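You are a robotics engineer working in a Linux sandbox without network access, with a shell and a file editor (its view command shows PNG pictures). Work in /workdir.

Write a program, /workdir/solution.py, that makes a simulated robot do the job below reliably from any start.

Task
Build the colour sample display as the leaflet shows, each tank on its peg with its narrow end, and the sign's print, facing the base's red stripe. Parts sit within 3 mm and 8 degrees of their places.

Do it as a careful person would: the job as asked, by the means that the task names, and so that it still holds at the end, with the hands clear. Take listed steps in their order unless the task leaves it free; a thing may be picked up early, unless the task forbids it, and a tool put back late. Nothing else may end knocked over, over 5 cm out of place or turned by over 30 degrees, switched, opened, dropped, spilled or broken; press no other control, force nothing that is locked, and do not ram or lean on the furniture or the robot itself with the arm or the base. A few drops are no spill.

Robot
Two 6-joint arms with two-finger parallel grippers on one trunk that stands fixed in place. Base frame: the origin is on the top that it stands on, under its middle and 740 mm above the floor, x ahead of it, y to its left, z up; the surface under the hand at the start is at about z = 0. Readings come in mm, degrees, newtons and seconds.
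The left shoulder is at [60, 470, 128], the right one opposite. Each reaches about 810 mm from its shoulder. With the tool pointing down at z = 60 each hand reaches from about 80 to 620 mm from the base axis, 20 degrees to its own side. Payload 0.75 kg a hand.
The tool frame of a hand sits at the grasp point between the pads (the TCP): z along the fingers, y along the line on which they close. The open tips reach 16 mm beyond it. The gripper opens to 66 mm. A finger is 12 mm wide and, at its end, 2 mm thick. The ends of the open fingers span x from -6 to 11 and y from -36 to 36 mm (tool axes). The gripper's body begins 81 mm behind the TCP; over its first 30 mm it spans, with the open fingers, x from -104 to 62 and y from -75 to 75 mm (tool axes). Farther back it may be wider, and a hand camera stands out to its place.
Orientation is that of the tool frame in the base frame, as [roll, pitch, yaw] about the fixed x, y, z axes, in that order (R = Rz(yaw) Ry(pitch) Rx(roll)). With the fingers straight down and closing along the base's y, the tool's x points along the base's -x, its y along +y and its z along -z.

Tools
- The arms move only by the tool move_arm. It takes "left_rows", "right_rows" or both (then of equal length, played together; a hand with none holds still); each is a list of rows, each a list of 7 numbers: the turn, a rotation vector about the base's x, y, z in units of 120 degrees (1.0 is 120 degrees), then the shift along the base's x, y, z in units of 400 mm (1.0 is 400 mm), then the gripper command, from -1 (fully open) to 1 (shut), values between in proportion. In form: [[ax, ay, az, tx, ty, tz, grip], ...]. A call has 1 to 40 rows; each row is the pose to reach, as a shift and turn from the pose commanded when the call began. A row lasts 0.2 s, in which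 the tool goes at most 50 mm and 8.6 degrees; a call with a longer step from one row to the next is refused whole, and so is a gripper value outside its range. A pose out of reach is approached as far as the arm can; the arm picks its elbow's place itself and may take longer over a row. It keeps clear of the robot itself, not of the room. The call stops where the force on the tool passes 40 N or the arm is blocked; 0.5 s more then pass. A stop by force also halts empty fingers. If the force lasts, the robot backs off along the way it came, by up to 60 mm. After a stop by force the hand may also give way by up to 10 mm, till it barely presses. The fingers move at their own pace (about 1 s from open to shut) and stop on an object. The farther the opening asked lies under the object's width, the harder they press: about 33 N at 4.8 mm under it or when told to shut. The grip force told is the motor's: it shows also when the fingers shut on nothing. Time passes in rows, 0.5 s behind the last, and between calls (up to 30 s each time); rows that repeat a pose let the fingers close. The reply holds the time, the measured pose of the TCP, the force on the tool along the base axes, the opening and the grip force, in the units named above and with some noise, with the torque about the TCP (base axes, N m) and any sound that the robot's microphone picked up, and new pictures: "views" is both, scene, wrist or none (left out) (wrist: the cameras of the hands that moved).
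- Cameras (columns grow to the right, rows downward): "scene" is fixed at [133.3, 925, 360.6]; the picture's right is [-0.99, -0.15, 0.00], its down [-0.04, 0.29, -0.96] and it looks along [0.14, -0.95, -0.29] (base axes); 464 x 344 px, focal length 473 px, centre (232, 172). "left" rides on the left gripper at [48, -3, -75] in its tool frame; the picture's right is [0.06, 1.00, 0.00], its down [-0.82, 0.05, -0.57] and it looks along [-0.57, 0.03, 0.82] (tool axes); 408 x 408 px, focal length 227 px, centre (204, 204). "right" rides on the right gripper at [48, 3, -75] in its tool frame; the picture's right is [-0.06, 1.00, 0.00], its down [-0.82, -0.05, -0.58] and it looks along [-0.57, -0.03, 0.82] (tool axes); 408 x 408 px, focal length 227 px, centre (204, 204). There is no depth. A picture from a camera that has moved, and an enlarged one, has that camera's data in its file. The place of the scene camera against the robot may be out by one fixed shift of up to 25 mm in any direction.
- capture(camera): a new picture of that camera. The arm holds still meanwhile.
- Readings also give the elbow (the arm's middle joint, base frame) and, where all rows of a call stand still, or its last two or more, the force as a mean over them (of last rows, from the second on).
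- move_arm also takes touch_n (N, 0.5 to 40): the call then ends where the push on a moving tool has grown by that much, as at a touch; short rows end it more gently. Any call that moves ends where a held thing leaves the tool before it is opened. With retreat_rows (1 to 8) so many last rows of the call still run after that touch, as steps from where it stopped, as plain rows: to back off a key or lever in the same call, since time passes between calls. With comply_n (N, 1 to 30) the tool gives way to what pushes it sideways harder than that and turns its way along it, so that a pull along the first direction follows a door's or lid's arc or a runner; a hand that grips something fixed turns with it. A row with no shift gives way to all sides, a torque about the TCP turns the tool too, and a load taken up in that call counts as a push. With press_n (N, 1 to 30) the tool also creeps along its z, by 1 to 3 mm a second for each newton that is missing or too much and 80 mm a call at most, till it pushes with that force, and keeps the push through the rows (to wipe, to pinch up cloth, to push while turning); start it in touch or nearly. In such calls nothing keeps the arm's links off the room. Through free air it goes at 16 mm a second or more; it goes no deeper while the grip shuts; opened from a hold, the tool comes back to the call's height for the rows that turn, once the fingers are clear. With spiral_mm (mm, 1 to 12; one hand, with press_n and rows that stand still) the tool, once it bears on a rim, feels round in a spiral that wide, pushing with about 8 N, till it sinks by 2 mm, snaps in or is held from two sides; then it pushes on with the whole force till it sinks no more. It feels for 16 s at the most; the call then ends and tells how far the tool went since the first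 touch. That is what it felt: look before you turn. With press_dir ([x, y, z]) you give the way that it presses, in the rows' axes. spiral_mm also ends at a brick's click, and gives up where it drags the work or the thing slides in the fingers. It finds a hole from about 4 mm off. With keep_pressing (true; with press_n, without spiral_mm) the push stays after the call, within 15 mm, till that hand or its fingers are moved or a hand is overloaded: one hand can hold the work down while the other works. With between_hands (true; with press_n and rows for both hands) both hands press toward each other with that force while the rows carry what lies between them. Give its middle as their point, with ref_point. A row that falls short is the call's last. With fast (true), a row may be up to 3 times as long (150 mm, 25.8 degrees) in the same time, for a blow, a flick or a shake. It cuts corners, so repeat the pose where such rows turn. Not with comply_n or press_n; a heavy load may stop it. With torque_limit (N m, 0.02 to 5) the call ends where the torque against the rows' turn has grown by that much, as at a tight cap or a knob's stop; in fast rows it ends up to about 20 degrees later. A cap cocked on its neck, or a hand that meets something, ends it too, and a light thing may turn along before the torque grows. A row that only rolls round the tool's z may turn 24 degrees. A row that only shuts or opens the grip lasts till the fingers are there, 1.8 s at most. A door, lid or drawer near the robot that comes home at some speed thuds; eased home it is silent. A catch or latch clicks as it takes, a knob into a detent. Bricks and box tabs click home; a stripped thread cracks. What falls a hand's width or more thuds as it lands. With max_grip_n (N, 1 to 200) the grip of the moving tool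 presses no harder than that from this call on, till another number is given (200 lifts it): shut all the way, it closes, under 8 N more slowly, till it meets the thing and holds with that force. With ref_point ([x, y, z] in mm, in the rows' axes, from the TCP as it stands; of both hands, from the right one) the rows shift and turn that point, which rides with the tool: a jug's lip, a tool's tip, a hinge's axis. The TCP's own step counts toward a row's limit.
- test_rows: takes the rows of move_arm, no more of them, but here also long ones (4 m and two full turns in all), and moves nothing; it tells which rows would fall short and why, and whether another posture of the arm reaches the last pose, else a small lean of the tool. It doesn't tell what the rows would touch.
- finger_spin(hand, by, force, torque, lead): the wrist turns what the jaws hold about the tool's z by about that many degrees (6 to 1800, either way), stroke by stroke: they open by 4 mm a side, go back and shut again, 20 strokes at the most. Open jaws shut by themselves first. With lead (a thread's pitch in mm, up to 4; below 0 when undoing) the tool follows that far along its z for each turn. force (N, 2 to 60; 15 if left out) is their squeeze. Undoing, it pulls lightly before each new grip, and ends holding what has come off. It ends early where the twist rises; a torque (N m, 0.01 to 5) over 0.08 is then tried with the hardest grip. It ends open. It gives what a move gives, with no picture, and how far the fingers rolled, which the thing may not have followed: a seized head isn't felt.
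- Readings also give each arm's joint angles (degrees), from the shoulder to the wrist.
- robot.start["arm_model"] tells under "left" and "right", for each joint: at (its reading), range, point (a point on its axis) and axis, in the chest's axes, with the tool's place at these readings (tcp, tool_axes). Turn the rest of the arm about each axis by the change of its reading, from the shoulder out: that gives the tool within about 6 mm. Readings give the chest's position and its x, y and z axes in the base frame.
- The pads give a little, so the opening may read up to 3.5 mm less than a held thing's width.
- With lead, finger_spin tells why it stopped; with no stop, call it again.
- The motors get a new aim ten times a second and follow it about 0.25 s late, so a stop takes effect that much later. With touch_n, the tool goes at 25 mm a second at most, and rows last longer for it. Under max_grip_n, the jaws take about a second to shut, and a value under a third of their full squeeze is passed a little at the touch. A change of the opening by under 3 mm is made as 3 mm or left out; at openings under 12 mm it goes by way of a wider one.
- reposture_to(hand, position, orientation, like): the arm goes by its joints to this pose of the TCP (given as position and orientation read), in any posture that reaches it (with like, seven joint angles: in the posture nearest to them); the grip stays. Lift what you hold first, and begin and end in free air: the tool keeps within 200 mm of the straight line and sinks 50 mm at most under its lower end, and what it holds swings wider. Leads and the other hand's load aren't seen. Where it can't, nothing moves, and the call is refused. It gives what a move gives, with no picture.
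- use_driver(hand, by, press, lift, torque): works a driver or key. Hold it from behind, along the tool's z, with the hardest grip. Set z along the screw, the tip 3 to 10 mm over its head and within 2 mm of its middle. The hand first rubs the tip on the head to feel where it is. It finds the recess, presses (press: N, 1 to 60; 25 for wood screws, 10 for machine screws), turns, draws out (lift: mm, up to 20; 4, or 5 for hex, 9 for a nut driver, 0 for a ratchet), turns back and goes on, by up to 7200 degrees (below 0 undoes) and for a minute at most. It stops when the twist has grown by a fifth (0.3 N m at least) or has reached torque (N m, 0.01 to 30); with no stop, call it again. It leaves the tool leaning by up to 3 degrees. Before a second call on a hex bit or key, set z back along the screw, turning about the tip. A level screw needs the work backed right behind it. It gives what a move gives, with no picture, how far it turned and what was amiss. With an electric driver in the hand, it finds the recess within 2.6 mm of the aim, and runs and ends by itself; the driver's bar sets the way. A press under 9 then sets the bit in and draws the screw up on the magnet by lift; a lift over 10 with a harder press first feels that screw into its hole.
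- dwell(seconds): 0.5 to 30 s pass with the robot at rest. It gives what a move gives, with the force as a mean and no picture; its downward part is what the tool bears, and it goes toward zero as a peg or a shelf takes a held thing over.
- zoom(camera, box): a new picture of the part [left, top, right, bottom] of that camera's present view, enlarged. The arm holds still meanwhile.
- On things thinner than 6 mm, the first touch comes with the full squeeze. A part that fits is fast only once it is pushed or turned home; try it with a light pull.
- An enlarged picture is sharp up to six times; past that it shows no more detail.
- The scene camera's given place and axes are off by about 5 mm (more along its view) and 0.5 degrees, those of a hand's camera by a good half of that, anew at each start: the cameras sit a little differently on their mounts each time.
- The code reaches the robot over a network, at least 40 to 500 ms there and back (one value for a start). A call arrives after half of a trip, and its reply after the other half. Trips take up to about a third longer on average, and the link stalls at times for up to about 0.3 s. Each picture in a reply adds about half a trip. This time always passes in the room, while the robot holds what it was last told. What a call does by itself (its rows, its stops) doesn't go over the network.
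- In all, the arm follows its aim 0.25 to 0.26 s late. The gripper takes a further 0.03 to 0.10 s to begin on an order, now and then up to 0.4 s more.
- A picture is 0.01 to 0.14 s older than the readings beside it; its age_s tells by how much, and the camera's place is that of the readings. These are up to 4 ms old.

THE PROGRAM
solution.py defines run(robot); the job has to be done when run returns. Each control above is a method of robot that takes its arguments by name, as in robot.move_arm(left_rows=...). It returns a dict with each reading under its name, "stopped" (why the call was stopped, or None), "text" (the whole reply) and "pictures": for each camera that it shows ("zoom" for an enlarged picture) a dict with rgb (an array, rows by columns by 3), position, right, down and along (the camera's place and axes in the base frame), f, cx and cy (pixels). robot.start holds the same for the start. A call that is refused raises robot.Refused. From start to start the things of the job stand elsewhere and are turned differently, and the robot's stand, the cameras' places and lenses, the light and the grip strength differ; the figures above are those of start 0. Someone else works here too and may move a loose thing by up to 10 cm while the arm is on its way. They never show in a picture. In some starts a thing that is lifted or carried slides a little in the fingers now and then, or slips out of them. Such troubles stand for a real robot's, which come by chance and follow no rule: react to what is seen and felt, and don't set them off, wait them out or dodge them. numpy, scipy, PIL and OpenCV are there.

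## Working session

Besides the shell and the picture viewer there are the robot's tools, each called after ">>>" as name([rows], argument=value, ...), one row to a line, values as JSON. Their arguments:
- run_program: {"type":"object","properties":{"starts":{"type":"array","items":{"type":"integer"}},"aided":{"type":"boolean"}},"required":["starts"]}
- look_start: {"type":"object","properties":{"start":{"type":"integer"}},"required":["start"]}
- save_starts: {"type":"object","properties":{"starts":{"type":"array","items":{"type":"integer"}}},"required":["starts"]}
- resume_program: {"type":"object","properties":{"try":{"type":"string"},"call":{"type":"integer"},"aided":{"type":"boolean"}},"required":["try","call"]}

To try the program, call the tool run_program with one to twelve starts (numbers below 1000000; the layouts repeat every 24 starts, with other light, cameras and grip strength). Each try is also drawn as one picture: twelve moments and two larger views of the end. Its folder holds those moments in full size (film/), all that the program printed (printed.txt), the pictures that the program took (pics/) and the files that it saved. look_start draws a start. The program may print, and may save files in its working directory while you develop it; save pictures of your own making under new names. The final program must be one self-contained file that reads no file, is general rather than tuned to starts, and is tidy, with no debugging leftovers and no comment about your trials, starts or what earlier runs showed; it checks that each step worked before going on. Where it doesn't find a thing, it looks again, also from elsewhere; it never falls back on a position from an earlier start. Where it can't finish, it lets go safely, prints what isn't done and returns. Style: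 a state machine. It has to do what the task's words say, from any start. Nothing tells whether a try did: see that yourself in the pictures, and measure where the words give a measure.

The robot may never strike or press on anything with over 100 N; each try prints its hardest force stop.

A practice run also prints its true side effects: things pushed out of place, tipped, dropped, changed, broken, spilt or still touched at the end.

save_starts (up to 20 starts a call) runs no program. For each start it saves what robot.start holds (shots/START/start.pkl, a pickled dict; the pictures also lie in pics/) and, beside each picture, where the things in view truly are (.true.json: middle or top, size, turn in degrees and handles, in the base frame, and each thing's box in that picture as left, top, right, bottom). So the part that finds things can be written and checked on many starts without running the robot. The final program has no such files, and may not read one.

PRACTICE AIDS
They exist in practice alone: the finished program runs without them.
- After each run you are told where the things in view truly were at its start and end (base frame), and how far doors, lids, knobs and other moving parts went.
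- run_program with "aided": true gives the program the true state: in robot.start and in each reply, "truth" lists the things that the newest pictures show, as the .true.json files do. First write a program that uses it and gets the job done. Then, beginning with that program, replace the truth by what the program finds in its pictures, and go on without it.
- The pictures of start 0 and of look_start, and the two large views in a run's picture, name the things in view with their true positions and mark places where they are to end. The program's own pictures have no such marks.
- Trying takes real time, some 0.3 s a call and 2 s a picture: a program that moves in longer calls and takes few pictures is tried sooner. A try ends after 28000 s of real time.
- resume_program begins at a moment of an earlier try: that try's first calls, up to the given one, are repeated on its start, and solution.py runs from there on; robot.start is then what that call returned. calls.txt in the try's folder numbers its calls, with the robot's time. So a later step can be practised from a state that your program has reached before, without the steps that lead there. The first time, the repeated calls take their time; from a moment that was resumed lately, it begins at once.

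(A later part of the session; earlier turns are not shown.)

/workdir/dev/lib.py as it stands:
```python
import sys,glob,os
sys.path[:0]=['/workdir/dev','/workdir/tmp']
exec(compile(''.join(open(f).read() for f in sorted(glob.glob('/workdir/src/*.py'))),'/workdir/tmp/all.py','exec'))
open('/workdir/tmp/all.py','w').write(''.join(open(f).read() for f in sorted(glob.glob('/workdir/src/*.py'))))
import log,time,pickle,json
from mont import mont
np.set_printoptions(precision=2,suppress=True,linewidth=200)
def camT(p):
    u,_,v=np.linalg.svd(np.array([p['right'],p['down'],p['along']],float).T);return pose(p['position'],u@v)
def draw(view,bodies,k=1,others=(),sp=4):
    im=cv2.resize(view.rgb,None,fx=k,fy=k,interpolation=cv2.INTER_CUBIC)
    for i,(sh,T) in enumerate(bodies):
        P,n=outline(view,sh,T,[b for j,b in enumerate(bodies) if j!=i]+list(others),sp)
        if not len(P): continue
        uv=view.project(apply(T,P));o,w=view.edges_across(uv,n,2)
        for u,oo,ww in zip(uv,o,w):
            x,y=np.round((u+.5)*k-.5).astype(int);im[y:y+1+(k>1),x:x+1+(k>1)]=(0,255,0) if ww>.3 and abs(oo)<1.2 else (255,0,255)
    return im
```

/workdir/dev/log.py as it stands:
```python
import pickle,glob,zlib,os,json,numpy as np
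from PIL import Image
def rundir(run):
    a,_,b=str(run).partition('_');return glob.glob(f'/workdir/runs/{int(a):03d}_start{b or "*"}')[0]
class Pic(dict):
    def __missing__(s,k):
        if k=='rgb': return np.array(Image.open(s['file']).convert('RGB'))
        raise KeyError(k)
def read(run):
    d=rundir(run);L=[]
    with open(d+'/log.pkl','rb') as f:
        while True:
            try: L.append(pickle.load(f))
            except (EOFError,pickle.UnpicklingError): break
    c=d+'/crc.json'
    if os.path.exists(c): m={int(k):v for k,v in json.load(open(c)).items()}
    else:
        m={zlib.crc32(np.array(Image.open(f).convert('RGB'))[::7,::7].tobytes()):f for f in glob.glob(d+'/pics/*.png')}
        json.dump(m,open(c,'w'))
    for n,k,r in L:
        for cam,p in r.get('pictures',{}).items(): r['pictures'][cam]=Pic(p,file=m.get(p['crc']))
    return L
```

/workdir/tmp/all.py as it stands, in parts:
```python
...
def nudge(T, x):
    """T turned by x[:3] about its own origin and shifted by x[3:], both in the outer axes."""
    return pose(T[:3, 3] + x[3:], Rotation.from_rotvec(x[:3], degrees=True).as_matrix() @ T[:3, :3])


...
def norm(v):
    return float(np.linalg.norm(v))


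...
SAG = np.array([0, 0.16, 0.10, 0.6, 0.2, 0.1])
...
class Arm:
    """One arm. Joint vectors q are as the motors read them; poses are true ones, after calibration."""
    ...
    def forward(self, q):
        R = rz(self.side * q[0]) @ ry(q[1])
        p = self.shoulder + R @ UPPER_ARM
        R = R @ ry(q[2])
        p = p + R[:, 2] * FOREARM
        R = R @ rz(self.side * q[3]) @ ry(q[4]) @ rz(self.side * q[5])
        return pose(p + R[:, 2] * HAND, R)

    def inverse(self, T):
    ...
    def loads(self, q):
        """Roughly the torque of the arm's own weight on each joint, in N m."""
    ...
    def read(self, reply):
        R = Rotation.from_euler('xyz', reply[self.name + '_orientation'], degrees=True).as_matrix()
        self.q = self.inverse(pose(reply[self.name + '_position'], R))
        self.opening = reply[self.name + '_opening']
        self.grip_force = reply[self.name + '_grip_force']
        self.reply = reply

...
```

```bash
cd /workdir && cat > tmp/q.py <<'E'
exec(open('/workdir/dev/lib.py').read())
for s in range(6):
    Lg=log.read(f'10_{s}');print('==',s,Lg[0][2]['left_position'])
    for n,k,r in Lg:
        if n=='move_arm':
            ex=[(kk,r[kk]) for kk in r if not kk.startswith(('left_','right_','chest','right joints')) and kk not in('text','pictures','time','stopped')]
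            if r['stopped'] or ex: print(r['time'],len(k['right_rows']),r['right_position'],r['right_orientation'],r['right_joint angles'],r['left_position'],ex)
    N=[k for n,k,r in Lg if n=='note']
    print('calls',[len(k[1])-1 for k in N],'after',np.array([norm(k[2][3:5]) for k in N]),'z',np.array([k[2][5] for k in N]))
    for k in N[:3]: print('   ',' | '.join('%.1f %.1f %.1f'%tuple(e) for e in k[1]+[k[2][3:]]))
E
python3 tmp/q.py
```

```text
== 0 [287.5, 4.4, 211.5]
20.5 1 [363.3, -150.9, 216.8] [-179.2, -14.5, -67.4] [52.3, 20.6, 0.0, 65.2, -13.2, 100.6, -62.1] [291.4, 9.8, 192.5] [('right hand out of reach, approached as far as the arm can', 'row 1 (row 1: the arm would meet the other arm; short by 4.0 mm and 1.0 degrees)')]
21.4 1 [363.3, -151.0, 216.4] [-179.3, -14.5, -67.4] [52.3, 20.6, 0.0, 65.2, -13.2, 100.6, -62.2] [291.5, 9.9, 192.1] [('right hand out of reach, approached as far as the arm can', 'row 1 (row 1: the arm would meet the other arm; short by 11.0 mm and 1.0 degrees)')]
22.2 1 [363.6, -151.1, 216.0] [-179.3, -14.5, -67.4] [52.3, 20.7, 0.0, 65.2, -13.2, 100.6, -62.2] [291.5, 10.1, 191.7] [('right hand out of reach, approached as far as the arm can', 'row 1 (row 1: the arm would meet the other arm; short by 10.0 mm and 1.0 degrees)')]
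23.1 1 [363.7, -151.1, 215.6] [-179.4, -14.6, -67.4] [52.3, 20.7, 0.0, 65.2, -13.2, 100.6, -62.2] [291.6, 10.2, 191.4] [('right hand out of reach, approached as far as the arm can', 'row 1 (row 1: the arm would meet the other arm; short by 10.0 mm and 1.0 degrees)')]
24.0 1 [363.5, -151.1, 215.3] [-179.4, -14.6, -67.4] [52.2, 20.7, 0.0, 65.3, -13.2, 100.6, -62.2] [291.7, 10.5, 190.8] [('right hand out of reach, approached as far as the arm can', 'row 1 (row 1: the arm would meet the other arm; short by 11.0 mm and 1.0 degrees)')]
24.9 1 [363.6, -151.2, 215.0] [-179.5, -14.6, -67.4] [52.2, 20.8, 0.0, 65.3, -13.2, 100.6, -62.2] [291.8, 10.6, 190.5] [('right hand out of reach, approached as far as the arm can', 'row 1 (row 1: the arm would meet the other arm; short by 10.0 mm and 1.0 degrees)')]
25.8 1 [363.5, -151.3, 214.8] [-179.5, -14.7, -67.4] [52.2, 20.8, 0.0, 65.3, -13.2, 100.6, -62.2] [291.8, 10.6, 190.3] [('right hand out of reach, approached as far as the arm can', 'row 1 (row 1: the arm would meet the other arm; short by 9.0 mm and 1.0 degrees)')]
26.7 1 [363.5, -151.4, 214.5] [-179.6, -14.7, -67.4] [52.2, 20.8, 0.0, 65.3, -13.2, 100.6, -62.2] [291.9, 10.7, 190.0] [('right hand out of reach, approached as far as the arm can', 'row 1 (row 1: the arm would meet the other arm; short by 10.0 mm and 1.0 degrees)')]
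27.6 1 [363.8, -151.4, 214.2] [-179.6, -14.7, -67.4] [52.2, 20.8, 0.0, 65.3, -13.2, 100.6, -62.2] [291.8, 10.6, 189.8] [('right hand out of reach, approached as far as the arm can', 'row 1 (row 1: the arm would meet the other arm; short by 9.0 mm and 1.0 degrees)')]
28.5 1 [363.8, -151.4, 214.0] [-179.6, -14.7, -67.3] [52.2, 20.9, 0.0, 65.4, -13.2, 100.6, -62.2] [291.8, 10.7, 189.6] [('right hand out of reach, approached as far as the arm can', 'row 1 (row 1: the arm would meet the other arm; short by 10.0 mm and 1.0 degrees)')]
29.4 1 [363.8, -151.5, 213.7] [-179.7, -14.7, -67.3] [52.2, 20.9, 0.0, 65.4, -13.2, 100.6, -62.2] [291.9, 10.7, 189.3] [('right hand out of reach, approached as far as the arm can', 'row 1 (row 1: the arm would meet the other arm; short by 9.0 mm and 1.0 degrees)')]
30.3 1 [363.7, -151.8, 213.3] [-179.7, -14.8, -67.3] [52.2, 20.9, 0.0, 65.4, -13.2, 100.6, -62.2] [291.8, 10.8, 189.0] [('right hand out of reach, approached as far as the arm can', 'row 1 (row 1: the arm would meet the other arm; short by 19.0 mm and 1.0 degrees)')]
31.8 14 [349.7, -156.7, 200.5] [179.4, -13.2, -81.1] [51.5, 19.9, 0.0, 69.1, -9.4, 100.3, -48.3] [309.6, 16.9, 179.9] [('the left wrist leant on something, up to 81 N', ''), ('hardest press of base, trunk or arm so far', '64 N'), ('stops so far', '1, the hardest at 91 N'), ('stopped in row 5 (left hand)', 'the force on the tool passed its limit at 91 N (the readings are from after the stop) (hand on the other arm); the commanded pose is now the measured one')]
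35.0 12 [358.3, -210.0, 213.0] [-179.5, -4.9, -164.0] [40.3, 10.3, 0.0, 79.9, 1.6, 94.6, 24.3] [302.4, 14.7, 182.1] [('the left wrist leant on something, up to 9 N', ''), ('hardest press of base, trunk or arm so far', '64 N'), ('stops so far', '1, the hardest at 91 N')]
35.9 1 [361.1, -214.6, 209.8] [-179.8, -5.4, -165.5] [39.2, 10.3, 0.0, 80.5, 2.1, 94.3, 24.7] [302.4, 14.7, 182.2] [('hardest press of base, trunk or arm so far', '64 N'), ('stops so far', '1, the hardest at 91 N')]
36.7 1 [361.5, -217.5, 204.4] [-180.0, -5.9, -165.5] [38.7, 10.3, 0.0, 81.5, 2.4, 93.6, 24.2] [302.4, 14.8, 182.3] [('hardest press of base, trunk or arm so far', '64 N'), ('stops so far', '1, the hardest at 91 N')]
37.6 1 [361.9, -217.2, 200.6] [-179.8, -6.3, -165.5] [38.7, 10.7, 0.0, 81.7, 2.4, 93.5, 24.2] [302.4, 14.8, 182.3] [('hardest press of base, trunk or arm so far', '64 N'), ('stops so far', '1, the hardest at 91 N')]
38.5 1 [362.1, -217.0, 196.9] [-179.9, -6.3, -164.9] [38.7, 10.8, 0.0, 82.2, 2.4, 92.8, 23.6] [302.4, 14.9, 182.4] [('hardest press of base, trunk or arm so far', '64 N'), ('stops so far', '1, the hardest at 91 N')]
39.4 1 [361.8, -217.1, 189.8] [-179.9, -6.4, -164.8] [38.7, 10.8, 0.0, 83.6, 2.5, 91.5, 23.5] [302.4, 14.9, 182.5] [('hardest press of base, trunk or arm so far', '64 N'), ('stops so far', '1, the hardest at 91 N')]
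41.3 6 [240.7, -129.3, 230.4] [-179.5, -3.7, -140.2] [61.6, 7.6, 0.0, 80.0, 0.9, 96.1, 21.8] [302.1, 14.8, 183.1] [('right hand out of reach, approached as far as the arm can', 'row 6 (row 6: the arm would meet the other arm; short by 7.0 mm and 1.0 degrees)'), ('hardest press of base, trunk or arm so far', '64 N'), ('stops so far', '1, the hardest at 91 N')]
42.2 4 [240.6, -128.2, 232.5] [-179.6, -3.1, -140.1] [61.7, 7.3, 0.0, 80.0, 0.8, 95.7, 21.8] [302.1, 14.9, 183.6] [('right hand out of reach, approached as far as the arm can', 'row 1 (row 1: the arm would meet the other arm; short by 8.0 mm and 1.0 degrees)'), ('hardest press of base, trunk or arm so far', '64 N'), ('stops so far', '1, the hardest at 91 N')]
43.1 1 [240.6, -128.0, 232.5] [-179.7, -3.0, -140.1] [61.7, 7.3, 0.0, 80.0, 0.8, 95.6, 21.8] [302.1, 14.7, 183.7] [('right hand out of reach, approached as far as the arm can', 'row 1 (row 1: the arm would meet the other arm; short by 24.0 mm and 2.0 degrees)'), ('hardest press of base, trunk or arm so far', '64 N'), ('stops so far', '1, the hardest at 91 N')]
44.0 1 [240.6, -127.9, 232.5] [-179.7, -2.9, -140.1] [61.7, 7.3, 0.0, 80.0, 0.8, 95.5, 21.8] [302.0, 14.7, 183.8] [('right hand out of reach, approached as far as the arm can', 'row 1 (row 1: the arm would meet the other arm; short by 21.0 mm and 2.0 degrees)'), ('hardest press of base, trunk or arm so far', '64 N'), ('stops so far', '1, the hardest at 91 N')]
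44.9 1 [240.6, -127.8, 232.6] [-179.7, -2.9, -140.1] [61.7, 7.3, 0.0, 80.0, 0.8, 95.5, 21.8] [302.0, 14.7, 183.8] [('right hand out of reach, approached as far as the arm can', 'row 1 (row 1: the arm would meet the other arm; short by 25.0 mm and 2.0 degrees)'), ('hardest press of base, trunk or arm so far', '64 N'), ('stops so far', '1, the hardest at 91 N')]
45.8 1 [240.5, -127.8, 232.6] [-179.7, -2.9, -140.1] [61.8, 7.3, 0.0, 80.1, 0.8, 95.5, 21.8] [301.8, 14.7, 183.9] [('right hand out of reach, approached as far as the arm can', 'row 1 (row 1: the arm would meet the other arm; short by 24.0 mm and 2.0 degrees)'), ('hardest press of base, trunk or arm so far', '64 N'), ('stops so far', '1, the hardest at 91 N')]
46.7 1 [240.4, -127.8, 232.7] [-179.7, -2.9, -140.1] [61.8, 7.2, 0.0, 80.1, 0.8, 95.5, 21.8] [301.7, 14.7, 184.0] [('right hand out of reach, approached as far as the arm can', 'row 1 (row 1: the arm would meet the other arm; short by 21.0 mm and 2.0 degrees)'), ('hardest press of base, trunk or arm so far', '64 N'), ('stops so far', '1, the hardest at 91 N')]
47.6 1 [240.3, -127.8, 232.7] [-179.7, -2.9, -140.0] [61.8, 7.2, 0.0, 80.1, 0.8, 95.5, 21.8] [301.6, 14.6, 184.1] [('right hand out of reach, approached as far as the arm can', 'row 1 (row 1: the arm would meet the other arm; short by 21.0 mm and 2.0 degrees)'), ('hardest press of base, trunk or arm so far', '64 N'), ('stops so far', '1, the hardest at 91 N')]
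48.5 1 [240.2, -127.8, 232.8] [-179.7, -2.8, -140.0] [61.8, 7.2, 0.0, 80.1, 0.8, 95.5, 21.8] [301.3, 14.8, 184.1] [('right hand out of reach, approached as far as the arm can', 'row 1 (row 1: the arm would meet the other arm; short by 21.0 mm and 2.0 degrees)'), ('hardest press of base, trunk or arm so far', '64 N'), ('stops so far', '1, the hardest at 91 N')]
49.4 1 [240.1, -127.8, 232.9] [-179.7, -2.8, -140.0] [61.8, 7.2, 0.0, 80.1, 0.8, 95.5, 21.8] [301.2, 14.8, 184.2] [('right hand out of reach, approached as far as the arm can', 'row 1 (row 1: the arm would meet the other arm; short by 21.0 mm and 2.0 degrees)'), ('hardest press of base, trunk or arm so far', '64 N'), ('stops so far', '1, the hardest at 91 N')]
50.3 1 [240.0, -127.7, 232.7] [-179.7, -2.8, -140.0] [61.8, 7.2, 0.0, 80.1, 0.8, 95.5, 21.8] [301.1, 14.8, 184.3] [('right hand out of reach, approached as far as the arm can', 'row 1 (row 1: the arm would meet the other arm; short by 22.0 mm and 2.0 degrees)'), ('hardest press of base, trunk or arm so far', '64 N'), ('stops so far', '1, the hardest at 91 N')]
51.2 1 [239.9, -127.8, 232.8] [-179.7, -2.8, -140.0] [61.8, 7.2, 0.0, 80.1, 0.8, 95.5, 21.8] [301.0, 14.8, 184.3] [('right hand out of reach, approached as far as the arm can', 'row 1 (row 1: the arm would meet the other arm; short by 22.0 mm and 2.0 degrees)'), ('hardest press of base, trunk or arm so far', '64 N'), ('stops so far', '1, the hardest at 91 N')]
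52.1 1 [239.9, -127.8, 232.8] [-179.7, -2.8, -140.0] [61.8, 7.1, 0.0, 80.1, 0.8, 95.5, 21.8] [300.9, 14.7, 184.4] [('right hand out of reach, approached as far as the arm can', 'row 1 (row 1: the arm would meet the other arm; short by 22.0 mm and 2.0 degrees)'), ('hardest press of base, trunk or arm so far', '64 N'), ('stops so far', '1, the hardest at 91 N')]
53.0 1 [239.8, -127.8, 232.9] [-179.7, -2.8, -140.0] [61.8, 7.1, 0.0, 80.1, 0.8, 95.5, 21.8] [300.8, 14.7, 184.5] [('right hand out of reach, approached as far as the arm can', 'row 1 (row 1: the arm would meet the other arm; short by 22.0 mm and 2.0 degrees)'), ('hardest press of base, trunk or arm so far', '64 N'), ('stops so far', '1, the hardest at 91 N')]
53.9 1 [239.7, -127.8, 233.0] [-179.8, -2.8, -140.0] [61.9, 7.1, 0.0, 80.2, 0.8, 95.5, 21.8] [300.8, 14.7, 184.6] [('right hand out of reach, approached as far as the arm can', 'row 1 (row 1: the arm would meet the other arm; short by 22.0 mm and 2.0 degrees)'), ('hardest press of base, trunk or arm so far', '64 N'), ('stops so far', '1, the hardest at 91 N')]
54.7 1 [239.6, -127.8, 233.0] [-179.8, -2.8, -140.0] [61.9, 7.1, 0.0, 80.2, 0.8, 95.5, 21.8] [300.9, 14.7, 184.7] [('right hand out of reach, approached as far as the arm can', 'row 1 (row 1: the arm would meet the other arm; short by 21.0 mm and 2.0 degrees)'), ('hardest press of base, trunk or arm so far', '64 N'), ('stops so far', '1, the hardest at 91 N')]
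55.6 1 [239.5, -127.8, 233.1] [-179.8, -2.8, -139.9] [61.9, 7.1, 0.0, 80.2, 0.8, 95.4, 21.8] [300.8, 14.7, 184.8] [('right hand out of reach, approached as far as the arm can', 'row 1 (row 1: the arm would meet the other arm; short by 46.0 mm and 3.0 degrees)'), ('hardest press of base, trunk or arm so far', '64 N'), ('stops so far', '1, the hardest at 91 N')]
58.5 11 [342.5, -123.6, 239.8] [179.4, -10.5, 141.7] [46.1, 18.1, 0.0, 64.1, 10.7, 98.1, 85.9] [305.5, 16.6, 184.9] [('hardest press of base, trunk or arm so far', '64 N'), ('stops so far', '1, the hardest at 91 N')]
60.0 4 [349.8, -125.7, 202.6] [179.8, -11.0, 140.3] [45.0, 18.5, 0.0, 70.6, 11.1, 91.8, 85.0] [305.4, 16.6, 185.0] [('hardest press of base, trunk or arm so far', '64 N'), ('stops so far', '1, the hardest at 91 N')]
60.9 1 [351.7, -126.1, 198.1] [179.9, -11.1, 140.0] [44.8, 18.6, 0.0, 71.2, 11.1, 91.0, 85.0] [305.3, 16.6, 185.0] [('hardest press of base, trunk or arm so far', '64 N'), ('stops so far', '1, the hardest at 91 N')]
61.8 1 [351.7, -126.1, 194.4] [-179.7, -11.1, 139.8] [44.8, 19.0, 0.0, 71.4, 11.1, 90.9, 85.0] [305.3, 16.6, 185.1] [('hardest press of base, trunk or arm so far', '64 N'), ('stops so far', '1, the hardest at 91 N')]
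62.7 1 [352.1, -126.4, 189.4] [-179.6, -11.0, 140.0] [44.8, 19.0, 0.0, 72.3, 10.9, 90.1, 84.7] [305.2, 16.6, 185.1] [('hardest press of base, trunk or arm so far', '64 N'), ('stops so far', '1, the hardest at 91 N')]
63.6 1 [351.8, -127.0, 188.2] [-179.5, -10.9, 139.9] [44.8, 19.0, 0.0, 72.5, 10.9, 90.0, 84.7] [305.1, 16.5, 185.1] [('hardest press of base, trunk or arm so far', '64 N'), ('stops so far', '1, the hardest at 91 N')]
64.5 1 [352.1, -126.7, 186.9] [180.0, -10.8, 139.9] [44.8, 18.7, 0.0, 73.2, 10.9, 89.0, 84.7] [305.1, 16.5, 185.2] [('hardest press of base, trunk or arm so far', '64 N'), ('stops so far', '1, the hardest at 91 N')]
65.4 1 [351.2, -127.4, 186.4] [-179.9, -10.9, 139.8] [44.8, 18.6, 0.0, 73.5, 10.9, 89.1, 84.7] [305.0, 16.5, 185.2] [('hardest press of base, trunk or arm so far', '64 N'), ('stops so far', '1, the hardest at 91 N')]
66.3 1 [351.3, -127.2, 186.4] [-179.9, -10.9, 139.9] [44.9, 18.6, 0.0, 73.5, 10.9, 89.0, 84.7] [304.8, 16.6, 185.0] [('hardest press of base, trunk or arm so far', '64 N'), ('stops so far', '1, the hardest at 91 N')]
67.2 1 [351.2, -127.0, 186.5] [180.0, -10.9, 139.9] [44.9, 18.6, 0.0, 73.4, 10.9, 89.0, 84.7] [304.8, 16.6, 185.1] [('hardest press of base, trunk or arm so far', '64 N'), ('stops so far', '1, the hardest at 91 N')]
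68.1 1 [351.0, -126.8, 186.8] [180.0, -10.9, 139.9] [44.9, 18.6, 0.0, 73.4, 10.9, 89.0, 84.7] [304.7, 16.6, 185.1] [('hardest press of base, trunk or arm so far', '64 N'), ('stops so far', '1, the hardest at 91 N')]
69.0 1 [351.7, -125.5, 187.4] [179.8, -10.9, 140.0] [45.0, 18.7, 0.0, 73.1, 10.9, 89.0, 84.7] [304.7, 16.5, 185.2] [('hardest press of base, trunk or arm so far', '64 N'), ('stops so far', '1, the hardest at 91 N')]
70.0 1 [351.2, -125.8, 187.3] [-179.9, -10.9, 140.0] [45.0, 18.8, 0.0, 73.0, 10.9, 89.3, 84.7] [304.6, 16.5, 185.2] [('hardest press of base, trunk or arm so far', '64 N'), ('stops so far', '1, the hardest at 91 N')]
70.8 1 [350.8, -125.9, 187.1] [-179.6, -10.9, 140.1] [45.0, 19.0, 0.0, 72.8, 10.9, 89.6, 84.7] [304.6, 16.5, 185.2] [('hardest press of base, trunk or arm so far', '64 N'), ('stops so far', '1, the hardest at 91 N')]
74.6 26 [302.9, -139.3, 217.2] [177.6, 0.3, -109.2] [52.5, 10.3, 0.0, 79.0, 2.4, 91.3, -18.3] [304.0, 16.2, 185.3] [('right hand out of reach, approached as far as the arm can', 'row 15 (row 15: the arm would meet the other arm; short by 2.0 mm and 5.0 degrees)'), ('hardest press of base, trunk or arm so far', '64 N'), ('stops so far', '1, the hardest at 91 N')]
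75.5 12 [302.9, -139.5, 217.2] [177.6, 0.3, -109.0] [52.5, 10.2, 0.0, 79.0, 2.4, 91.3, -18.4] [303.9, 16.1, 185.3] [('right hand out of reach, approached as far as the arm can', 'row 1 (row 1: the arm would meet the other arm; short by 7.0 mm and 8.0 degrees)'), ('hardest press of base, trunk or arm so far', '64 N'), ('stops so far', '1, the hardest at 91 N')]
calls [5, 13, 4, 13, 11] after [ 1.29  7.37  0.42 13.6   0.63] z [-5.23 15.25 -6.1  43.68 -3.55]
< truncated lines 55-186 >
...68 N (the readings are from after the stop) (hand on the other arm); the commanded pose is now the measured one')]
calls [3, 3, 13, 5, 5, 6, 11, 3, 3] after [0.82 1.   9.51 0.1  0.46 1.12 0.94 0.43 0.61] z [-2.94 -4.21 23.37 -5.02 -4.23 -4.15 -0.86 -3.39 -3.49]
    -0.0 1.6 9.0 | -0.3 0.6 5.1 | 0.3 -0.4 2.9 | 0.7 0.1 1.2 | 0.7 -0.5 -2.9
    0.3 0.2 11.9 | 0.4 -0.0 6.9 | 0.0 -0.1 2.3 | 0.1 0.3 0.7 | 0.4 0.9 -4.2
    4.4 -4.3 31.4 | 6.8 -3.6 27.7 | 7.2 -3.7 26.6 | 7.3 -3.7 26.3 | 7.4 -3.9 25.9 | 7.6 -3.9 25.6 | 7.7 -3.9 25.4 | 7.8 -4.0 25.0 | 7.9 -4.0 24.8 | 8.0 -4.1 24.5 | 8.1 -4.4 24.4 | 8.2 -4.4 24.2 | 8.2 -4.5 24.1 | 8.3 -4.5 23.9 | 8.5 -4.3 23.4
== 4 [346.9, 60.5, 210.7]
calls [3, 5, 4, 8, 7, 6, 6, 3, 3, 5, 2, 3, 5, 12] after [1.21 1.05 0.92 1.33 2.11 0.65 0.19 0.36 0.74 0.41 0.72 1.28 0.29 2.71] z [-1.34 -2.72 -3.41 -5.88 -4.42 -4.95 -4.08 -3.82 -4.35 -2.45 -5.41 -3.83 -3.39 -7.59]
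    -1.4 -2.5 11.4 | -0.6 -1.1 9.2 | -0.6 -1.3 2.3 | 0.3 0.2 1.0 | 0.9 0.8 -1.3
    -0.6 1.1 9.5 | -0.5 -0.4 5.8 | -1.2 -1.9 3.5 | 0.6 -0.1 2.7 | -1.4 -1.6 -0.2 | -0.5 0.1 -0.4 | -1.0 -0.3 -2.7
    3.6 -0.9 9.4 | 0.9 0.2 5.1 | 0.1 0.9 3.7 | -0.6 0.4 1.6 | -0.4 0.5 0.6 | -0.9 -0.1 -3.4
== 5 [287.3, -4.5, 211.2]
27.2 9 [359.2, -108.4, 226.9] [-176.5, 1.6, -170.3] [51.9, 24.2, 0.0, 56.4, -3.7, 100.6, 41.6] [369.5, 45.9, 212.6] [('stops so far', 1), ('stopped in row 9 (left hand)', 'the arm was blocked (hand on the other arm); the commanded pose is now the measured one')]
29.0 5 [381.8, -81.2, 208.5] [178.4, 5.8, -179.5] [51.8, 27.2, 0.0, 55.2, -3.5, 92.7, 50.9] [394.4, 65.3, 208.9] [('stops so far', 1)]
30.2 2 [387.1, -79.1, 203.6] [178.8, 5.8, 179.3] [51.6, 28.7, 0.0, 53.7, -3.8, 93.1, 51.8] [399.6, 69.3, 204.4] [('stops so far', 1)]
31.4 2 [388.7, -79.3, 199.8] [179.1, 5.7, 179.2] [51.5, 29.2, 0.0, 53.7, -3.9, 92.9, 51.8] [401.4, 70.0, 200.3] [('stops so far', 1)]
32.5 2 [393.2, -86.2, 192.2] [-179.9, 5.5, 177.6] [50.8, 29.2, 0.0, 55.0, -4.4, 92.6, 52.8] [404.6, 72.6, 197.3] [('stops so far', 1)]
33.7 2 [419.0, -112.7, 172.3] [-177.6, 4.2, 173.6] [46.7, 30.8, 0.0, 56.2, -4.8, 92.5, 53.0] [391.9, 62.1, 198.7] [('stops so far', 1)]
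34.9 2 [412.8, -107.6, 154.9] [-177.0, 3.8, 174.3] [47.7, 31.1, 0.0, 59.0, -4.8, 90.1, 53.4] [364.3, 41.2, 200.3] [('stops so far', 1)]
36.0 2 [403.3, -102.0, 151.5] [-178.3, 4.0, 176.0] [48.7, 29.5, 0.0, 62.2, -4.2, 87.3, 52.8] [363.9, 41.8, 201.2] [('stops so far', 1)]
37.2 2 [401.5, -98.4, 149.4] [-179.0, 4.7, 176.5] [49.1, 29.0, 0.0, 63.5, -4.3, 85.4, 52.8] [365.1, 43.5, 201.7] [('stops so far', 1)]
38.4 2 [399.2, -96.8, 147.8] [-179.5, 4.9, 176.9] [49.4, 28.5, 0.0, 64.7, -4.2, 84.3, 52.8] [365.3, 44.0, 202.1] [('stops so far', 1)]
39.5 2 [399.6, -95.4, 148.0] [-179.9, 5.2, 176.9] [49.4, 28.4, 0.0, 64.7, -4.2, 83.8, 52.8] [365.7, 44.9, 203.1] [('stops so far', 1)]
40.7 2 [399.5, -95.0, 148.1] [180.0, 5.2, 176.9] [49.5, 28.4, 0.0, 64.7, -4.2, 83.8, 52.8] [365.8, 45.2, 203.5] [('right hand out of reach, approached as far as the arm can', 'row 2 (row 2: the arm would meet the other arm; short by 6.0 mm and 1.0 degrees)'), ('stops so far', 1)]
41.9 2 [399.5, -94.6, 148.5] [-180.0, 5.2, 177.0] [49.5, 28.4, 0.0, 64.7, -4.2, 83.8, 52.8] [365.9, 45.0, 203.7] [('right hand out of reach, approached as far as the arm can', 'row 2 (row 2: the arm would meet the other arm; short by 5.0 mm and 1.0 degrees)'), ('stops so far', 1)]
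43.1 2 [399.4, -94.4, 148.6] [-180.0, 5.3, 177.0] [49.5, 28.4, 0.0, 64.6, -4.2, 83.8, 52.8] [366.0, 45.2, 204.0] [('right hand out of reach, approached as far as the arm can', 'row 2 (row 2: the arm would meet the other arm; short by 6.0 mm and 1.0 degrees)'), ('stops so far', 1)]
44.3 2 [399.3, -94.2, 148.7] [-180.0, 5.3, 177.0] [49.6, 28.4, 0.0, 64.6, -4.2, 83.8, 52.8] [366.2, 45.5, 204.6] [('right hand out of reach, approached as far as the arm can', 'row 2 (row 2: the arm would meet the other arm; short by 4.0 mm and 1.0 degrees)'), ('stops so far', 1)]
45.5 2 [399.3, -94.0, 148.8] [-180.0, 5.3, 177.0] [49.6, 28.4, 0.0, 64.6, -4.2, 83.8, 52.8] [366.3, 45.6, 204.8] [('right hand out of reach, approached as far as the arm can', 'row 2 (row 2: the arm would meet the other arm; short by 5.0 mm and 0.0 degrees)'), ('stops so far', 1)]
46.7 2 [393.8, -93.9, 163.2] [-179.2, 5.1, 177.4] [50.2, 28.2, 0.0, 62.2, -4.5, 87.2, 52.8] [366.3, 46.4, 214.0] [('stops so far', 1)]
48.7 10 [366.5, -106.9, 180.9] [-178.9, 6.0, -156.3] [51.4, 20.0, 0.0, 71.9, -3.8, 83.4, 28.0] [336.8, 31.2, 227.0] [('stops so far', 2), ('stopped in row 7 (right hand)', 'the arm was blocked (hand on the other arm); the commanded pose is now the measured one')]
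51.5 9 [320.1, -117.6, 179.7] [-179.7, 10.5, -128.1] [53.9, 8.7, 0.0, 88.9, -0.7, 72.0, 2.1] [302.5, 15.8, 231.3] [('stops so far', 3), ('stopped in row 9 (right hand)', 'the arm was blocked (hand on the other arm); the commanded pose is now the measured one')]
52.6 2 [302.3, -114.5, 173.9] [-179.8, 9.7, -124.9] [55.9, 7.9, 0.0, 90.9, -0.4, 71.5, 0.9] [287.4, 11.6, 232.4] [('stops so far', 3)]
54.0 2 [298.2, -114.5, 173.4] [-180.0, 9.8, -123.7] [56.2, 7.4, 0.0, 91.7, 0.0, 71.1, -0.2] [282.0, 10.5, 233.5] [('stops so far', 4), ('stopped in row 2 (right hand)', 'the arm was blocked (hand on the other arm); the commanded pose is now the measured one')]
55.1 2 [292.3, -107.5, 174.4] [-179.8, 10.8, -122.6] [57.5, 7.3, 0.0, 91.9, -0.2, 70.1, 0.0] [274.1, 9.5, 234.7] [('stops so far', 4)]
56.5 2 [292.5, -104.2, 175.5] [-179.7, 11.2, -121.4] [57.6, 7.5, 0.0, 91.4, -0.1, 70.0, -1.0] [272.5, 11.0, 236.8] [('stops so far', 5), ('stopped in row 2 (right hand)', 'the arm was blocked (hand on the other arm); the commanded pose is now the measured one')]
57.9 2 [286.2, -104.4, 172.3] [-179.7, 10.6, -120.7] [58.3, 7.3, 0.0, 92.1, -0.1, 70.0, -0.9] [266.5, 12.0, 236.2] [('stops so far', 5)]
59.5 2 [282.1, -101.2, 171.8] [-179.7, 10.9, -119.7] [59.0, 7.3, 0.0, 92.3, -0.1, 69.6, -1.3] [260.2, 12.0, 235.9] [('stops so far', 6), ('stopped in row 2 (right hand)', 'the arm was blocked (hand on the other arm); the commanded pose is now the measured one')]
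60.7 2 [279.8, -100.2, 172.1] [-179.8, 10.9, -119.5] [59.3, 7.2, 0.0, 92.3, 0.0, 69.6, -1.3] [258.4, 13.2, 236.4] [('stops so far', 6)]
61.9 2 [273.9, -95.9, 172.7] [-179.7, 11.1, -118.2] [60.2, 7.2, 0.0, 92.2, 0.0, 69.5, -1.6] [250.5, 12.7, 238.3] [('stops so far', 6)]
63.5 2 [271.2, -90.8, 175.6] [-179.9, 11.2, -117.6] [60.8, 7.7, 0.0, 91.2, 0.3, 70.0, -1.8] [246.8, 13.9, 241.9] [('the right wrist leant on something, up to 7 N', ''), ('stops so far', 7), ('stopped in row 2 (right hand)', 'the arm was blocked (hand on the other arm); the commanded pose is now the measured one')]
64.7 2 [269.7, -91.2, 174.8] [179.9, 11.0, -117.5] [60.9, 7.6, 0.0, 91.3, 0.4, 70.1, -1.8] [246.0, 14.1, 242.0] [('stops so far', 7)]
65.9 2 [269.3, -91.2, 174.7] [-179.8, 11.0, -117.2] [61.0, 7.6, 0.0, 91.4, 0.1, 70.1, -1.8] [245.1, 14.5, 242.0] [('the right wrist leant on something, up to 6 N', ''), ('stops so far', 7)]
66.8 2 [269.2, -91.1, 174.8] [-179.8, 11.0, -117.2] [61.1, 7.6, 0.0, 91.4, 0.1, 70.1, -1.8] [245.0, 14.7, 242.1] [('right hand out of reach, approached as far as the arm can', 'row 1 (row 1: the arm would meet the other arm; short by 7.0 mm and 1.0 degrees)'), ('the right wrist leant on something, up to 6 N', ''), ('stops so far', 7)]
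67.8 2 [268.9, -90.9, 174.8] [-179.8, 11.0, -117.2] [61.1, 7.6, 0.0, 91.4, 0.1, 70.1, -1.8] [244.8, 14.7, 242.2] [('right hand out of reach, approached as far as the arm can', 'row 1 (row 1: the arm would meet the other arm; short by 7.0 mm and 1.0 degrees)'), ('stops so far', 7)]
68.7 2 [268.8, -90.8, 174.9] [-179.8, 11.0, -117.2] [61.1, 7.6, 0.0, 91.4, 0.1, 70.1, -1.8] [244.8, 14.8, 242.3] [('right hand out of reach, approached as far as the arm can', 'row 1 (row 1: the arm would meet the other arm; short by 6.0 mm and 1.0 degrees)'), ('stops so far', 7)]
69.7 2 [268.7, -90.7, 174.9] [-179.8, 11.0, -117.2] [61.1, 7.6, 0.0, 91.4, 0.1, 70.1, -1.8] [244.7, 14.8, 242.3] [('right hand out of reach, approached as far as the arm can', 'row 1 (row 1: the arm would meet the other arm; short by 9.0 mm and 1.0 degrees)'), ('stops so far', 7)]
71.0 16 [273.8, -94.6, 178.4] [-178.3, 10.3, -111.2] [60.4, 7.7, 0.0, 90.5, -0.2, 71.5, -8.2] [242.5, 13.6, 243.3] [('the right wrist leant on something, up to 32 N', ''), ('stops so far', 8), ('stopped in row 3 (right hand)', 'the arm was blocked (hand on the other arm); the commanded pose is now the measured one')]
75.0 16 [389.3, -245.8, 200.4] [179.2, 0.2, 0.1] [34.5, 8.1, 0.0, 85.1, -0.6, 87.5, -145.6] [240.2, 12.2, 241.4] [('stops so far', 8)]
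76.2 2 [392.2, -247.0, 196.1] [179.9, 0.1, 0.2] [33.9, 8.1, 0.0, 85.9, -0.1, 86.2, -146.4] [240.3, 12.3, 241.4] [('stops so far', 8)]
77.3 2 [391.9, -247.8, 192.7] [179.8, 0.2, 0.7] [33.8, 8.1, 0.0, 86.5, -0.1, 85.6, -146.9] [240.3, 12.4, 241.4] [('stops so far', 8)]
78.5 2 [391.9, -248.0, 192.0] [179.8, 0.2, 0.7] [33.8, 8.1, 0.0, 86.7, -0.1, 85.5, -146.9] [240.4, 12.5, 241.4] [('stops so far', 8)]
79.7 2 [392.1, -247.9, 188.0] [179.8, 0.2, 0.7] [33.8, 8.2, 0.0, 87.2, -0.1, 84.8, -146.9] [240.5, 12.5, 241.4] [('stops so far', 8)]
86.9 32 [302.3, -101.7, 222.7] [-179.3, 9.3, 115.3] [59.9, 20.8, 0.0, 63.0, -7.4, 102.0, 123.5] [241.9, 13.9, 241.7] [('stops so far', 8)]
88.1 3 [298.0, -97.0, 200.8] [-180.0, 8.6, 115.0] [60.6, 20.2, 0.0, 68.1, -7.0, 96.7, 125.0] [240.9, 13.1, 241.7] [('right hand out of reach, approached as far as the arm can', 'row 2 (row 2: the arm would meet the other arm; short by 6.0 mm and 0.0 degrees)'), ('stops so far', 8)]
89.0 2 [298.0, -97.0, 200.8] [-180.0, 8.6, 115.0] [60.6, 20.1, 0.0, 68.1, -7.0, 96.7, 125.0] [240.9, 13.0, 241.7] [('right hand out of reach, approached as far as the arm can', 'row 1 (row 1: the arm would meet the other arm; short by 7.0 mm and 1.0 degrees)'), ('stops so far', 8)]
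90.0 2 [297.9, -97.0, 200.8] [-180.0, 8.6, 115.0] [60.6, 20.1, 0.0, 68.1, -7.0, 96.7, 125.0] [240.8, 13.0, 241.7] [('right hand out of reach, approached as far as the arm can', 'row 1 (row 1: the arm would meet the other arm; short by 4.0 mm and 0.0 degrees)'), ('stops so far', 8)]
91.0 2 [297.8, -97.1, 200.8] [-180.0, 8.6, 115.0] [60.6, 20.1, 0.0, 68.2, -7.0, 96.7, 125.0] [240.8, 13.0, 241.7] [('right hand out of reach, approached as far as the arm can', 'row 1 (row 1: the arm would meet the other arm; short by 5.0 mm and 0.0 degrees)'), ('stops so far', 8)]
92.0 2 [297.7, -97.2, 200.8] [-180.0, 8.6, 115.0] [60.6, 20.1, 0.0, 68.2, -7.0, 96.7, 125.0] [240.7, 13.0, 241.8] [('right hand out of reach, approached as far as the arm can', 'row 1 (row 1: the arm would meet the other arm; short by 5.0 mm and 0.0 degrees)'), ('stops so far', 8)]
92.9 2 [297.6, -97.2, 200.9] [-180.0, 8.6, 115.0] [60.6, 20.1, 0.0, 68.2, -7.0, 96.7, 125.0] [240.7, 13.0, 241.8] [('right hand out of reach, approached as far as the arm can', 'row 1 (row 1: the arm would meet the other arm; short by 4.0 mm and 0.0 degrees)'), ('stops so far', 8)]
93.9 2 [297.5, -97.3, 200.9] [-180.0, 8.6, 115.0] [60.6, 20.0, 0.0, 68.2, -7.0, 96.7, 125.0] [240.6, 13.0, 241.8] [('right hand out of reach, approached as far as the arm can', 'row 1 (row 1: the arm would meet the other arm; short by 5.0 mm and 0.0 degrees)'), ('stops so far', 8)]
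94.9 2 [297.5, -97.3, 200.9] [-180.0, 8.6, 115.0] [60.6, 20.0, 0.0, 68.3, -7.0, 96.7, 125.0] [240.6, 13.0, 241.9] [('right hand out of reach, approached as far as the arm can', 'row 1 (row 1: the arm would meet the other arm; short by 5.0 mm and 0.0 degrees)'), ('stops so far', 8)]
95.9 2 [297.5, -97.4, 200.9] [-180.0, 8.6, 115.0] [60.6, 20.0, 0.0, 68.3, -7.0, 96.7, 125.0] [240.5, 13.0, 241.9] [('right hand out of reach, approached as far as the arm can', 'row 1 (row 1: the arm would meet the other arm; short by 5.0 mm and 0.0 degrees)'), ('stops so far', 8)]
96.8 2 [297.4, -97.4, 201.0] [-180.0, 8.6, 115.0] [60.6, 20.0, 0.0, 68.3, -7.0, 96.7, 125.0] [240.5, 13.0, 241.9] [('right hand out of reach, approached as far as the arm can', 'row 1 (row 1: the arm would meet the other arm; short by 5.0 mm and 0.0 degrees)'), ('stops so far', 8)]
98.0 2 [298.8, -99.6, 195.9] [179.9, 8.8, 114.7] [60.4, 19.8, 0.0, 69.6, -7.2, 95.5, 125.3] [239.7, 13.8, 242.9] [('the right wrist leant on something, up to 5 N', ''), ('stops so far', 8)]
99.2 2 [299.2, -99.8, 195.0] [179.8, 8.9, 114.7] [60.4, 19.8, 0.0, 69.8, -7.3, 95.4, 125.3] [239.7, 14.1, 245.2] [('right hand out of reach, approached as far as the arm can', 'row 2 (row 2: the arm would meet the other arm; short by 6.0 mm and 1.0 degrees)'), ('stops so far', 8)]
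100.2 2 [299.2, -99.9, 194.9] [179.8, 8.9, 114.7] [60.4, 19.8, 0.0, 69.8, -7.3, 95.4, 125.3] [239.6, 14.2, 245.2] [('right hand out of reach, approached as far as the arm can', 'row 1 (row 1: the arm would meet the other arm; short by 4.0 mm and 0.0 degrees)'), ('stops so far', 8)]
101.3 2 [299.2, -100.0, 194.8] [179.8, 8.9, 114.7] [60.4, 19.8, 0.0, 69.9, -7.3, 95.4, 125.3] [239.6, 14.1, 245.3] [('right hand out of reach, approached as far as the arm can', 'row 1 (row 1: the arm would meet the other arm; short by 4.0 mm and 0.0 degrees)'), ('stops so far', 8)]
102.3 2 [299.2, -100.0, 194.8] [179.8, 8.9, 114.7] [60.4, 19.8, 0.0, 69.9, -7.3, 95.4, 125.3] [239.6, 14.1, 245.3] [('right hand out of reach, approached as far as the arm can', 'row 1 (row 1: the arm would meet the other arm; short by 3.0 mm and 0.0 degrees)'), ('stops so far', 8)]
103.3 2 [299.2, -100.1, 194.7] [179.8, 8.9, 114.7] [60.4, 19.8, 0.0, 69.9, -7.3, 95.4, 125.3] [239.6, 14.1, 245.3] [('right hand out of reach, approached as far as the arm can', 'row 1 (row 1: the arm would meet the other arm; short by 10.0 mm and 1.0 degrees)'), ('stops so far', 8)]
104.3 29 [299.2, -100.2, 194.6] [179.9, 8.9, 114.7] [60.4, 19.8, 0.0, 69.9, -7.3, 95.4, 125.3] [239.6, 14.0, 245.2] [('right hand out of reach, approached as far as the arm can', 'row 1 (row 1: the arm would meet the other arm; short by 2.0 mm and 8.0 degrees)'), ('stops so far', 8)]
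105.3 40 [299.2, -100.2, 194.6] [179.9, 9.0, 114.7] [60.4, 19.7, 0.0, 69.9, -7.3, 95.4, 125.3] [239.6, 14.0, 245.2] [('right hand out of reach, approached as far as the arm can', 'row 1 (row 1: the arm would meet the other arm; short by 5.0 mm and 7.0 degrees)'), ('stops so far', 8)]
calls [6, 4, 13, 13, 3, 13] after [ 1.22  0.42  4.81 13.05  0.64  2.  ] z [ -5.16  -2.78 -18.57   2.97  -3.22  17.63]
    -0.3 1.0 12.7 | 0.5 -1.3 8.2 | 0.8 -1.0 6.4 | -0.4 -1.1 2.4 | -0.4 -1.4 2.1 | -0.2 -0.4 1.8 | -0.5 0.2 -2.1 | -1.2 -0.2 -5.2
    1.2 -0.8 9.9 | 1.3 -0.4 6.2 | 0.2 -0.1 2.9 | -0.5 0.8 0.1 | -0.5 0.2 -0.5 | -0.2 -0.4 -2.8
    -15.2 9.1 26.7 | -9.9 11.2 21.8 | -8.3 11.0 18.0 | -3.8 4.1 10.4 | 22.0 -22.4 -9.5 | 15.8 -17.3 -26.9 | 6.3 -11.7 -30.3 | 4.5 -8.1 -32.4 | 2.2 -6.5 -34.0 | 2.6 -5.1 -33.8 | 2.5 -4.7 -33.7 | 2.5 -4.3 -33.3 | 2.4 -4.1 -33.2 | 2.3 -3.9 -33.1 | -3.2 -3.6 -18.6
```

```bash
cd /workdir && cat > tmp/q.py <<'E'
exec(open('/workdir/dev/lib.py').read())
Lg=log.read('10_4');nm='right'
class Rb: start=Lg[0][2]
a=Arm(Rb,nm);C=a.forward(a.aim);qa=a.aim;q=a.q;D=[]
for n,k,r in Lg:
    if n=='move_arm':
        w=np.array(k[nm+'_rows'][-1]);C=nudge(C,np.r_[w[:3]*120,w[3:6]*400]);a.read(r);qb=a.inverse(C)
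        D.append((len(k['right_rows']),qb-qa,a.q-q,qb-a.q+SAG*a.loads(a.q),a.q,np.array(r['right_joint angles'])[[0,1,3,4,5,6]]));qa,q=qb,a.q
for d in D[16:46]: print('%2d'%d[0],' | '.join('%6.2f %6.2f %5.2f'%(d[1][j],d[2][j],d[3][j]) for j in range(6)))
print(np.std([d[4]-d[5] for d in D],axis=0))
E
python3 tmp/q.py
```

```text
 2   0.59   0.43  0.45 |  -0.60  -0.01  0.06 |   0.90   0.83  0.12 |   0.00  -0.05 -0.03 |  -0.65  -0.71  0.34 |   0.22   0.39  0.21
 2   0.04   0.13  0.36 |  -0.17  -0.03 -0.08 |   0.57   0.30  0.38 |   0.09   0.03  0.02 |  -0.58  -0.38  0.15 |  -0.11  -0.05  0.15
 2  -0.19   0.06  0.12 |  -0.13  -0.06 -0.15 |   0.51   0.48  0.41 |   0.05  -0.04  0.12 |  -0.43  -0.33  0.04 |  -0.05  -0.01  0.11
 2  -0.14  -0.01 -0.01 |  -0.05   0.06 -0.26 |   0.34   0.11  0.64 |   0.08  -0.00  0.20 |  -0.45  -0.17 -0.24 |  -0.02  -0.00  0.09
 2  -0.14  -0.04 -0.11 |  -0.00  -0.03 -0.23 |   0.72   0.81  0.55 |   0.09   0.09  0.21 |  -0.82  -0.74 -0.32 |  -0.00   0.01  0.08
35   2.04   1.63  0.30 |  11.51  11.01  0.44 | -25.47 -24.88 -0.05 |   1.91   2.12  0.05 |  20.92  20.68 -0.11 | 268.19 267.60  0.67
 3  -0.28  -0.02  0.04 |  -2.09  -0.97 -0.70 |   8.32   8.00  0.27 |  -0.24  -0.28  0.09 |  -7.15  -7.37  0.12 |   0.37   0.91  0.13
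 2   0.32   0.10  0.25 |   0.80  -0.07  0.18 |   0.35   0.54  0.08 |  -0.00   0.05  0.04 |  -0.47  -0.56  0.20 |   0.00   0.13 -0.00
 2   0.03  -0.00  0.28 |   0.41   0.01  0.58 |   0.34   0.31  0.11 |   0.19   0.12  0.11 |  -0.36  -0.37  0.22 |  -0.42  -0.08 -0.34
 2   0.03   0.02  0.29 |   0.39   0.38  0.59 |   0.23   0.03  0.31 |   0.03   0.20 -0.07 |  -0.23  -0.22  0.21 |  -0.32  -0.44 -0.22
 2   0.00  -0.01  0.30 |   0.07   0.03  0.63 |   0.28   0.29  0.30 |  -0.16  -0.13 -0.10 |  -0.25  -0.26  0.23 |   0.12  -0.01 -0.09
 2   0.00   0.01  0.29 |   0.06   0.04  0.65 |   0.28   0.18  0.40 |  -0.01   0.00 -0.11 |  -0.29  -0.23  0.17 |   0.09   0.02 -0.02
 2   0.00   0.04  0.24 |   0.04   0.04  0.65 |   0.32   0.81 -0.10 |  -0.04  -0.03 -0.12 |  -0.23  -0.53  0.47 |   0.09  -0.03  0.09
 2  -0.00   0.01  0.23 |   0.02  -0.01  0.68 |   0.00   0.05 -0.15 |   0.00   0.00 -0.13 |  -0.28  -0.04  0.22 |   0.16   0.01  0.24
 2  -0.00  -0.03  0.26 |   0.02   0.02  0.68 |   0.00   0.02 -0.17 |   0.00   0.02 -0.14 |  -0.21  -0.36  0.38 |   0.16  -0.03  0.44
 2  -0.00  -0.00  0.27 |  -0.00   0.03  0.65 |   0.56   0.57 -0.18 |  -0.07  -0.10 -0.12 |  -0.00  -0.10  0.47 |   0.17   0.02  0.59
 3  -3.04  -2.84  0.07 |  -7.33  -6.96  0.14 |   2.17   2.44 -0.46 |  -4.00  -3.87 -0.21 |  10.94  10.68  0.71 |  -5.64  -5.01 -0.04
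 4   0.88   0.45  0.50 |   2.24   1.64  0.77 |   5.52   4.74  0.32 |   0.26   0.05 -0.01 |  -6.29  -5.58  0.00 |   1.83   1.02  0.78
 2   0.08   0.17  0.42 |  -0.61   0.06  0.10 |   1.03   1.00  0.35 |   0.02   0.05 -0.04 |  -0.85  -0.82 -0.03 |   0.25   0.28  0.74
 2   0.00   0.15  0.27 |  -0.22  -0.09 -0.03 |   0.64   0.86  0.14 |  -0.17  -0.25  0.05 |  -0.73  -0.89  0.13 |   0.15   0.88  0.02
 2  -0.18  -0.02  0.10 |  -0.10   0.04 -0.17 |   0.57   0.52  0.18 |   0.14   0.05  0.15 |  -0.62  -0.54  0.05 |  -0.62  -0.14 -0.46
 2  -0.17   0.05 -0.12 |  -0.13  -0.07 -0.22 |   0.31   0.19  0.30 |   0.11   0.19  0.06 |  -0.36  -0.24 -0.07 |  -0.46  -0.31 -0.61
 2  -0.24  -0.04 -0.31 |  -0.06   0.07 -0.35 |   0.12   0.43 -0.00 |  -0.06   0.02 -0.02 |  -0.26  -0.71  0.38 |  -0.19  -0.67 -0.14
 2  -0.23  -0.05 -0.49 |  -0.00   0.00 -0.35 |   0.00   0.02 -0.02 |  -0.02   0.01 -0.05 |  -0.00  -0.01  0.40 |   0.42   0.05  0.23
 2  -0.18  -0.18 -0.48 |  -0.00  -0.03 -0.32 |   0.00   0.04 -0.06 |  -0.03   0.00 -0.09 |  -0.00   0.10  0.29 |   0.37   0.21  0.39
 2   0.00  -0.20 -0.28 |  -0.12  -0.04 -0.41 |  -0.10   0.03 -0.19 |  -0.03   0.00 -0.12 |  -0.00   0.34 -0.05 |   0.16   0.19  0.35
16 -13.67 -13.69 -0.27 | -14.39 -14.23 -0.74 |   4.48   4.09  0.25 |   1.96   1.81  0.01 | -11.44 -11.34 -0.05 | -128.29 -127.45 -0.49
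 4  -0.08  -0.06 -0.29 |   1.51   0.21  0.57 |   6.10   6.12  0.23 |  -0.29  -0.09 -0.18 |  -6.25  -6.31  0.01 |   0.71  -0.07  0.29
 2  -0.25  -0.29 -0.25 |   0.10   0.10  0.58 |   0.71   0.61  0.33 |   0.00  -0.01 -0.17 |  -0.69  -0.71  0.02 |   0.00   0.07  0.22
 2   0.13   0.00 -0.12 |  -0.00   0.12  0.45 |   0.49   0.64  0.17 |   0.11  -0.03 -0.03 |  -0.45  -0.53  0.11 |   0.00   0.16  0.06
[0.03 0.04 0.05 0.04 0.06 0.05]
```

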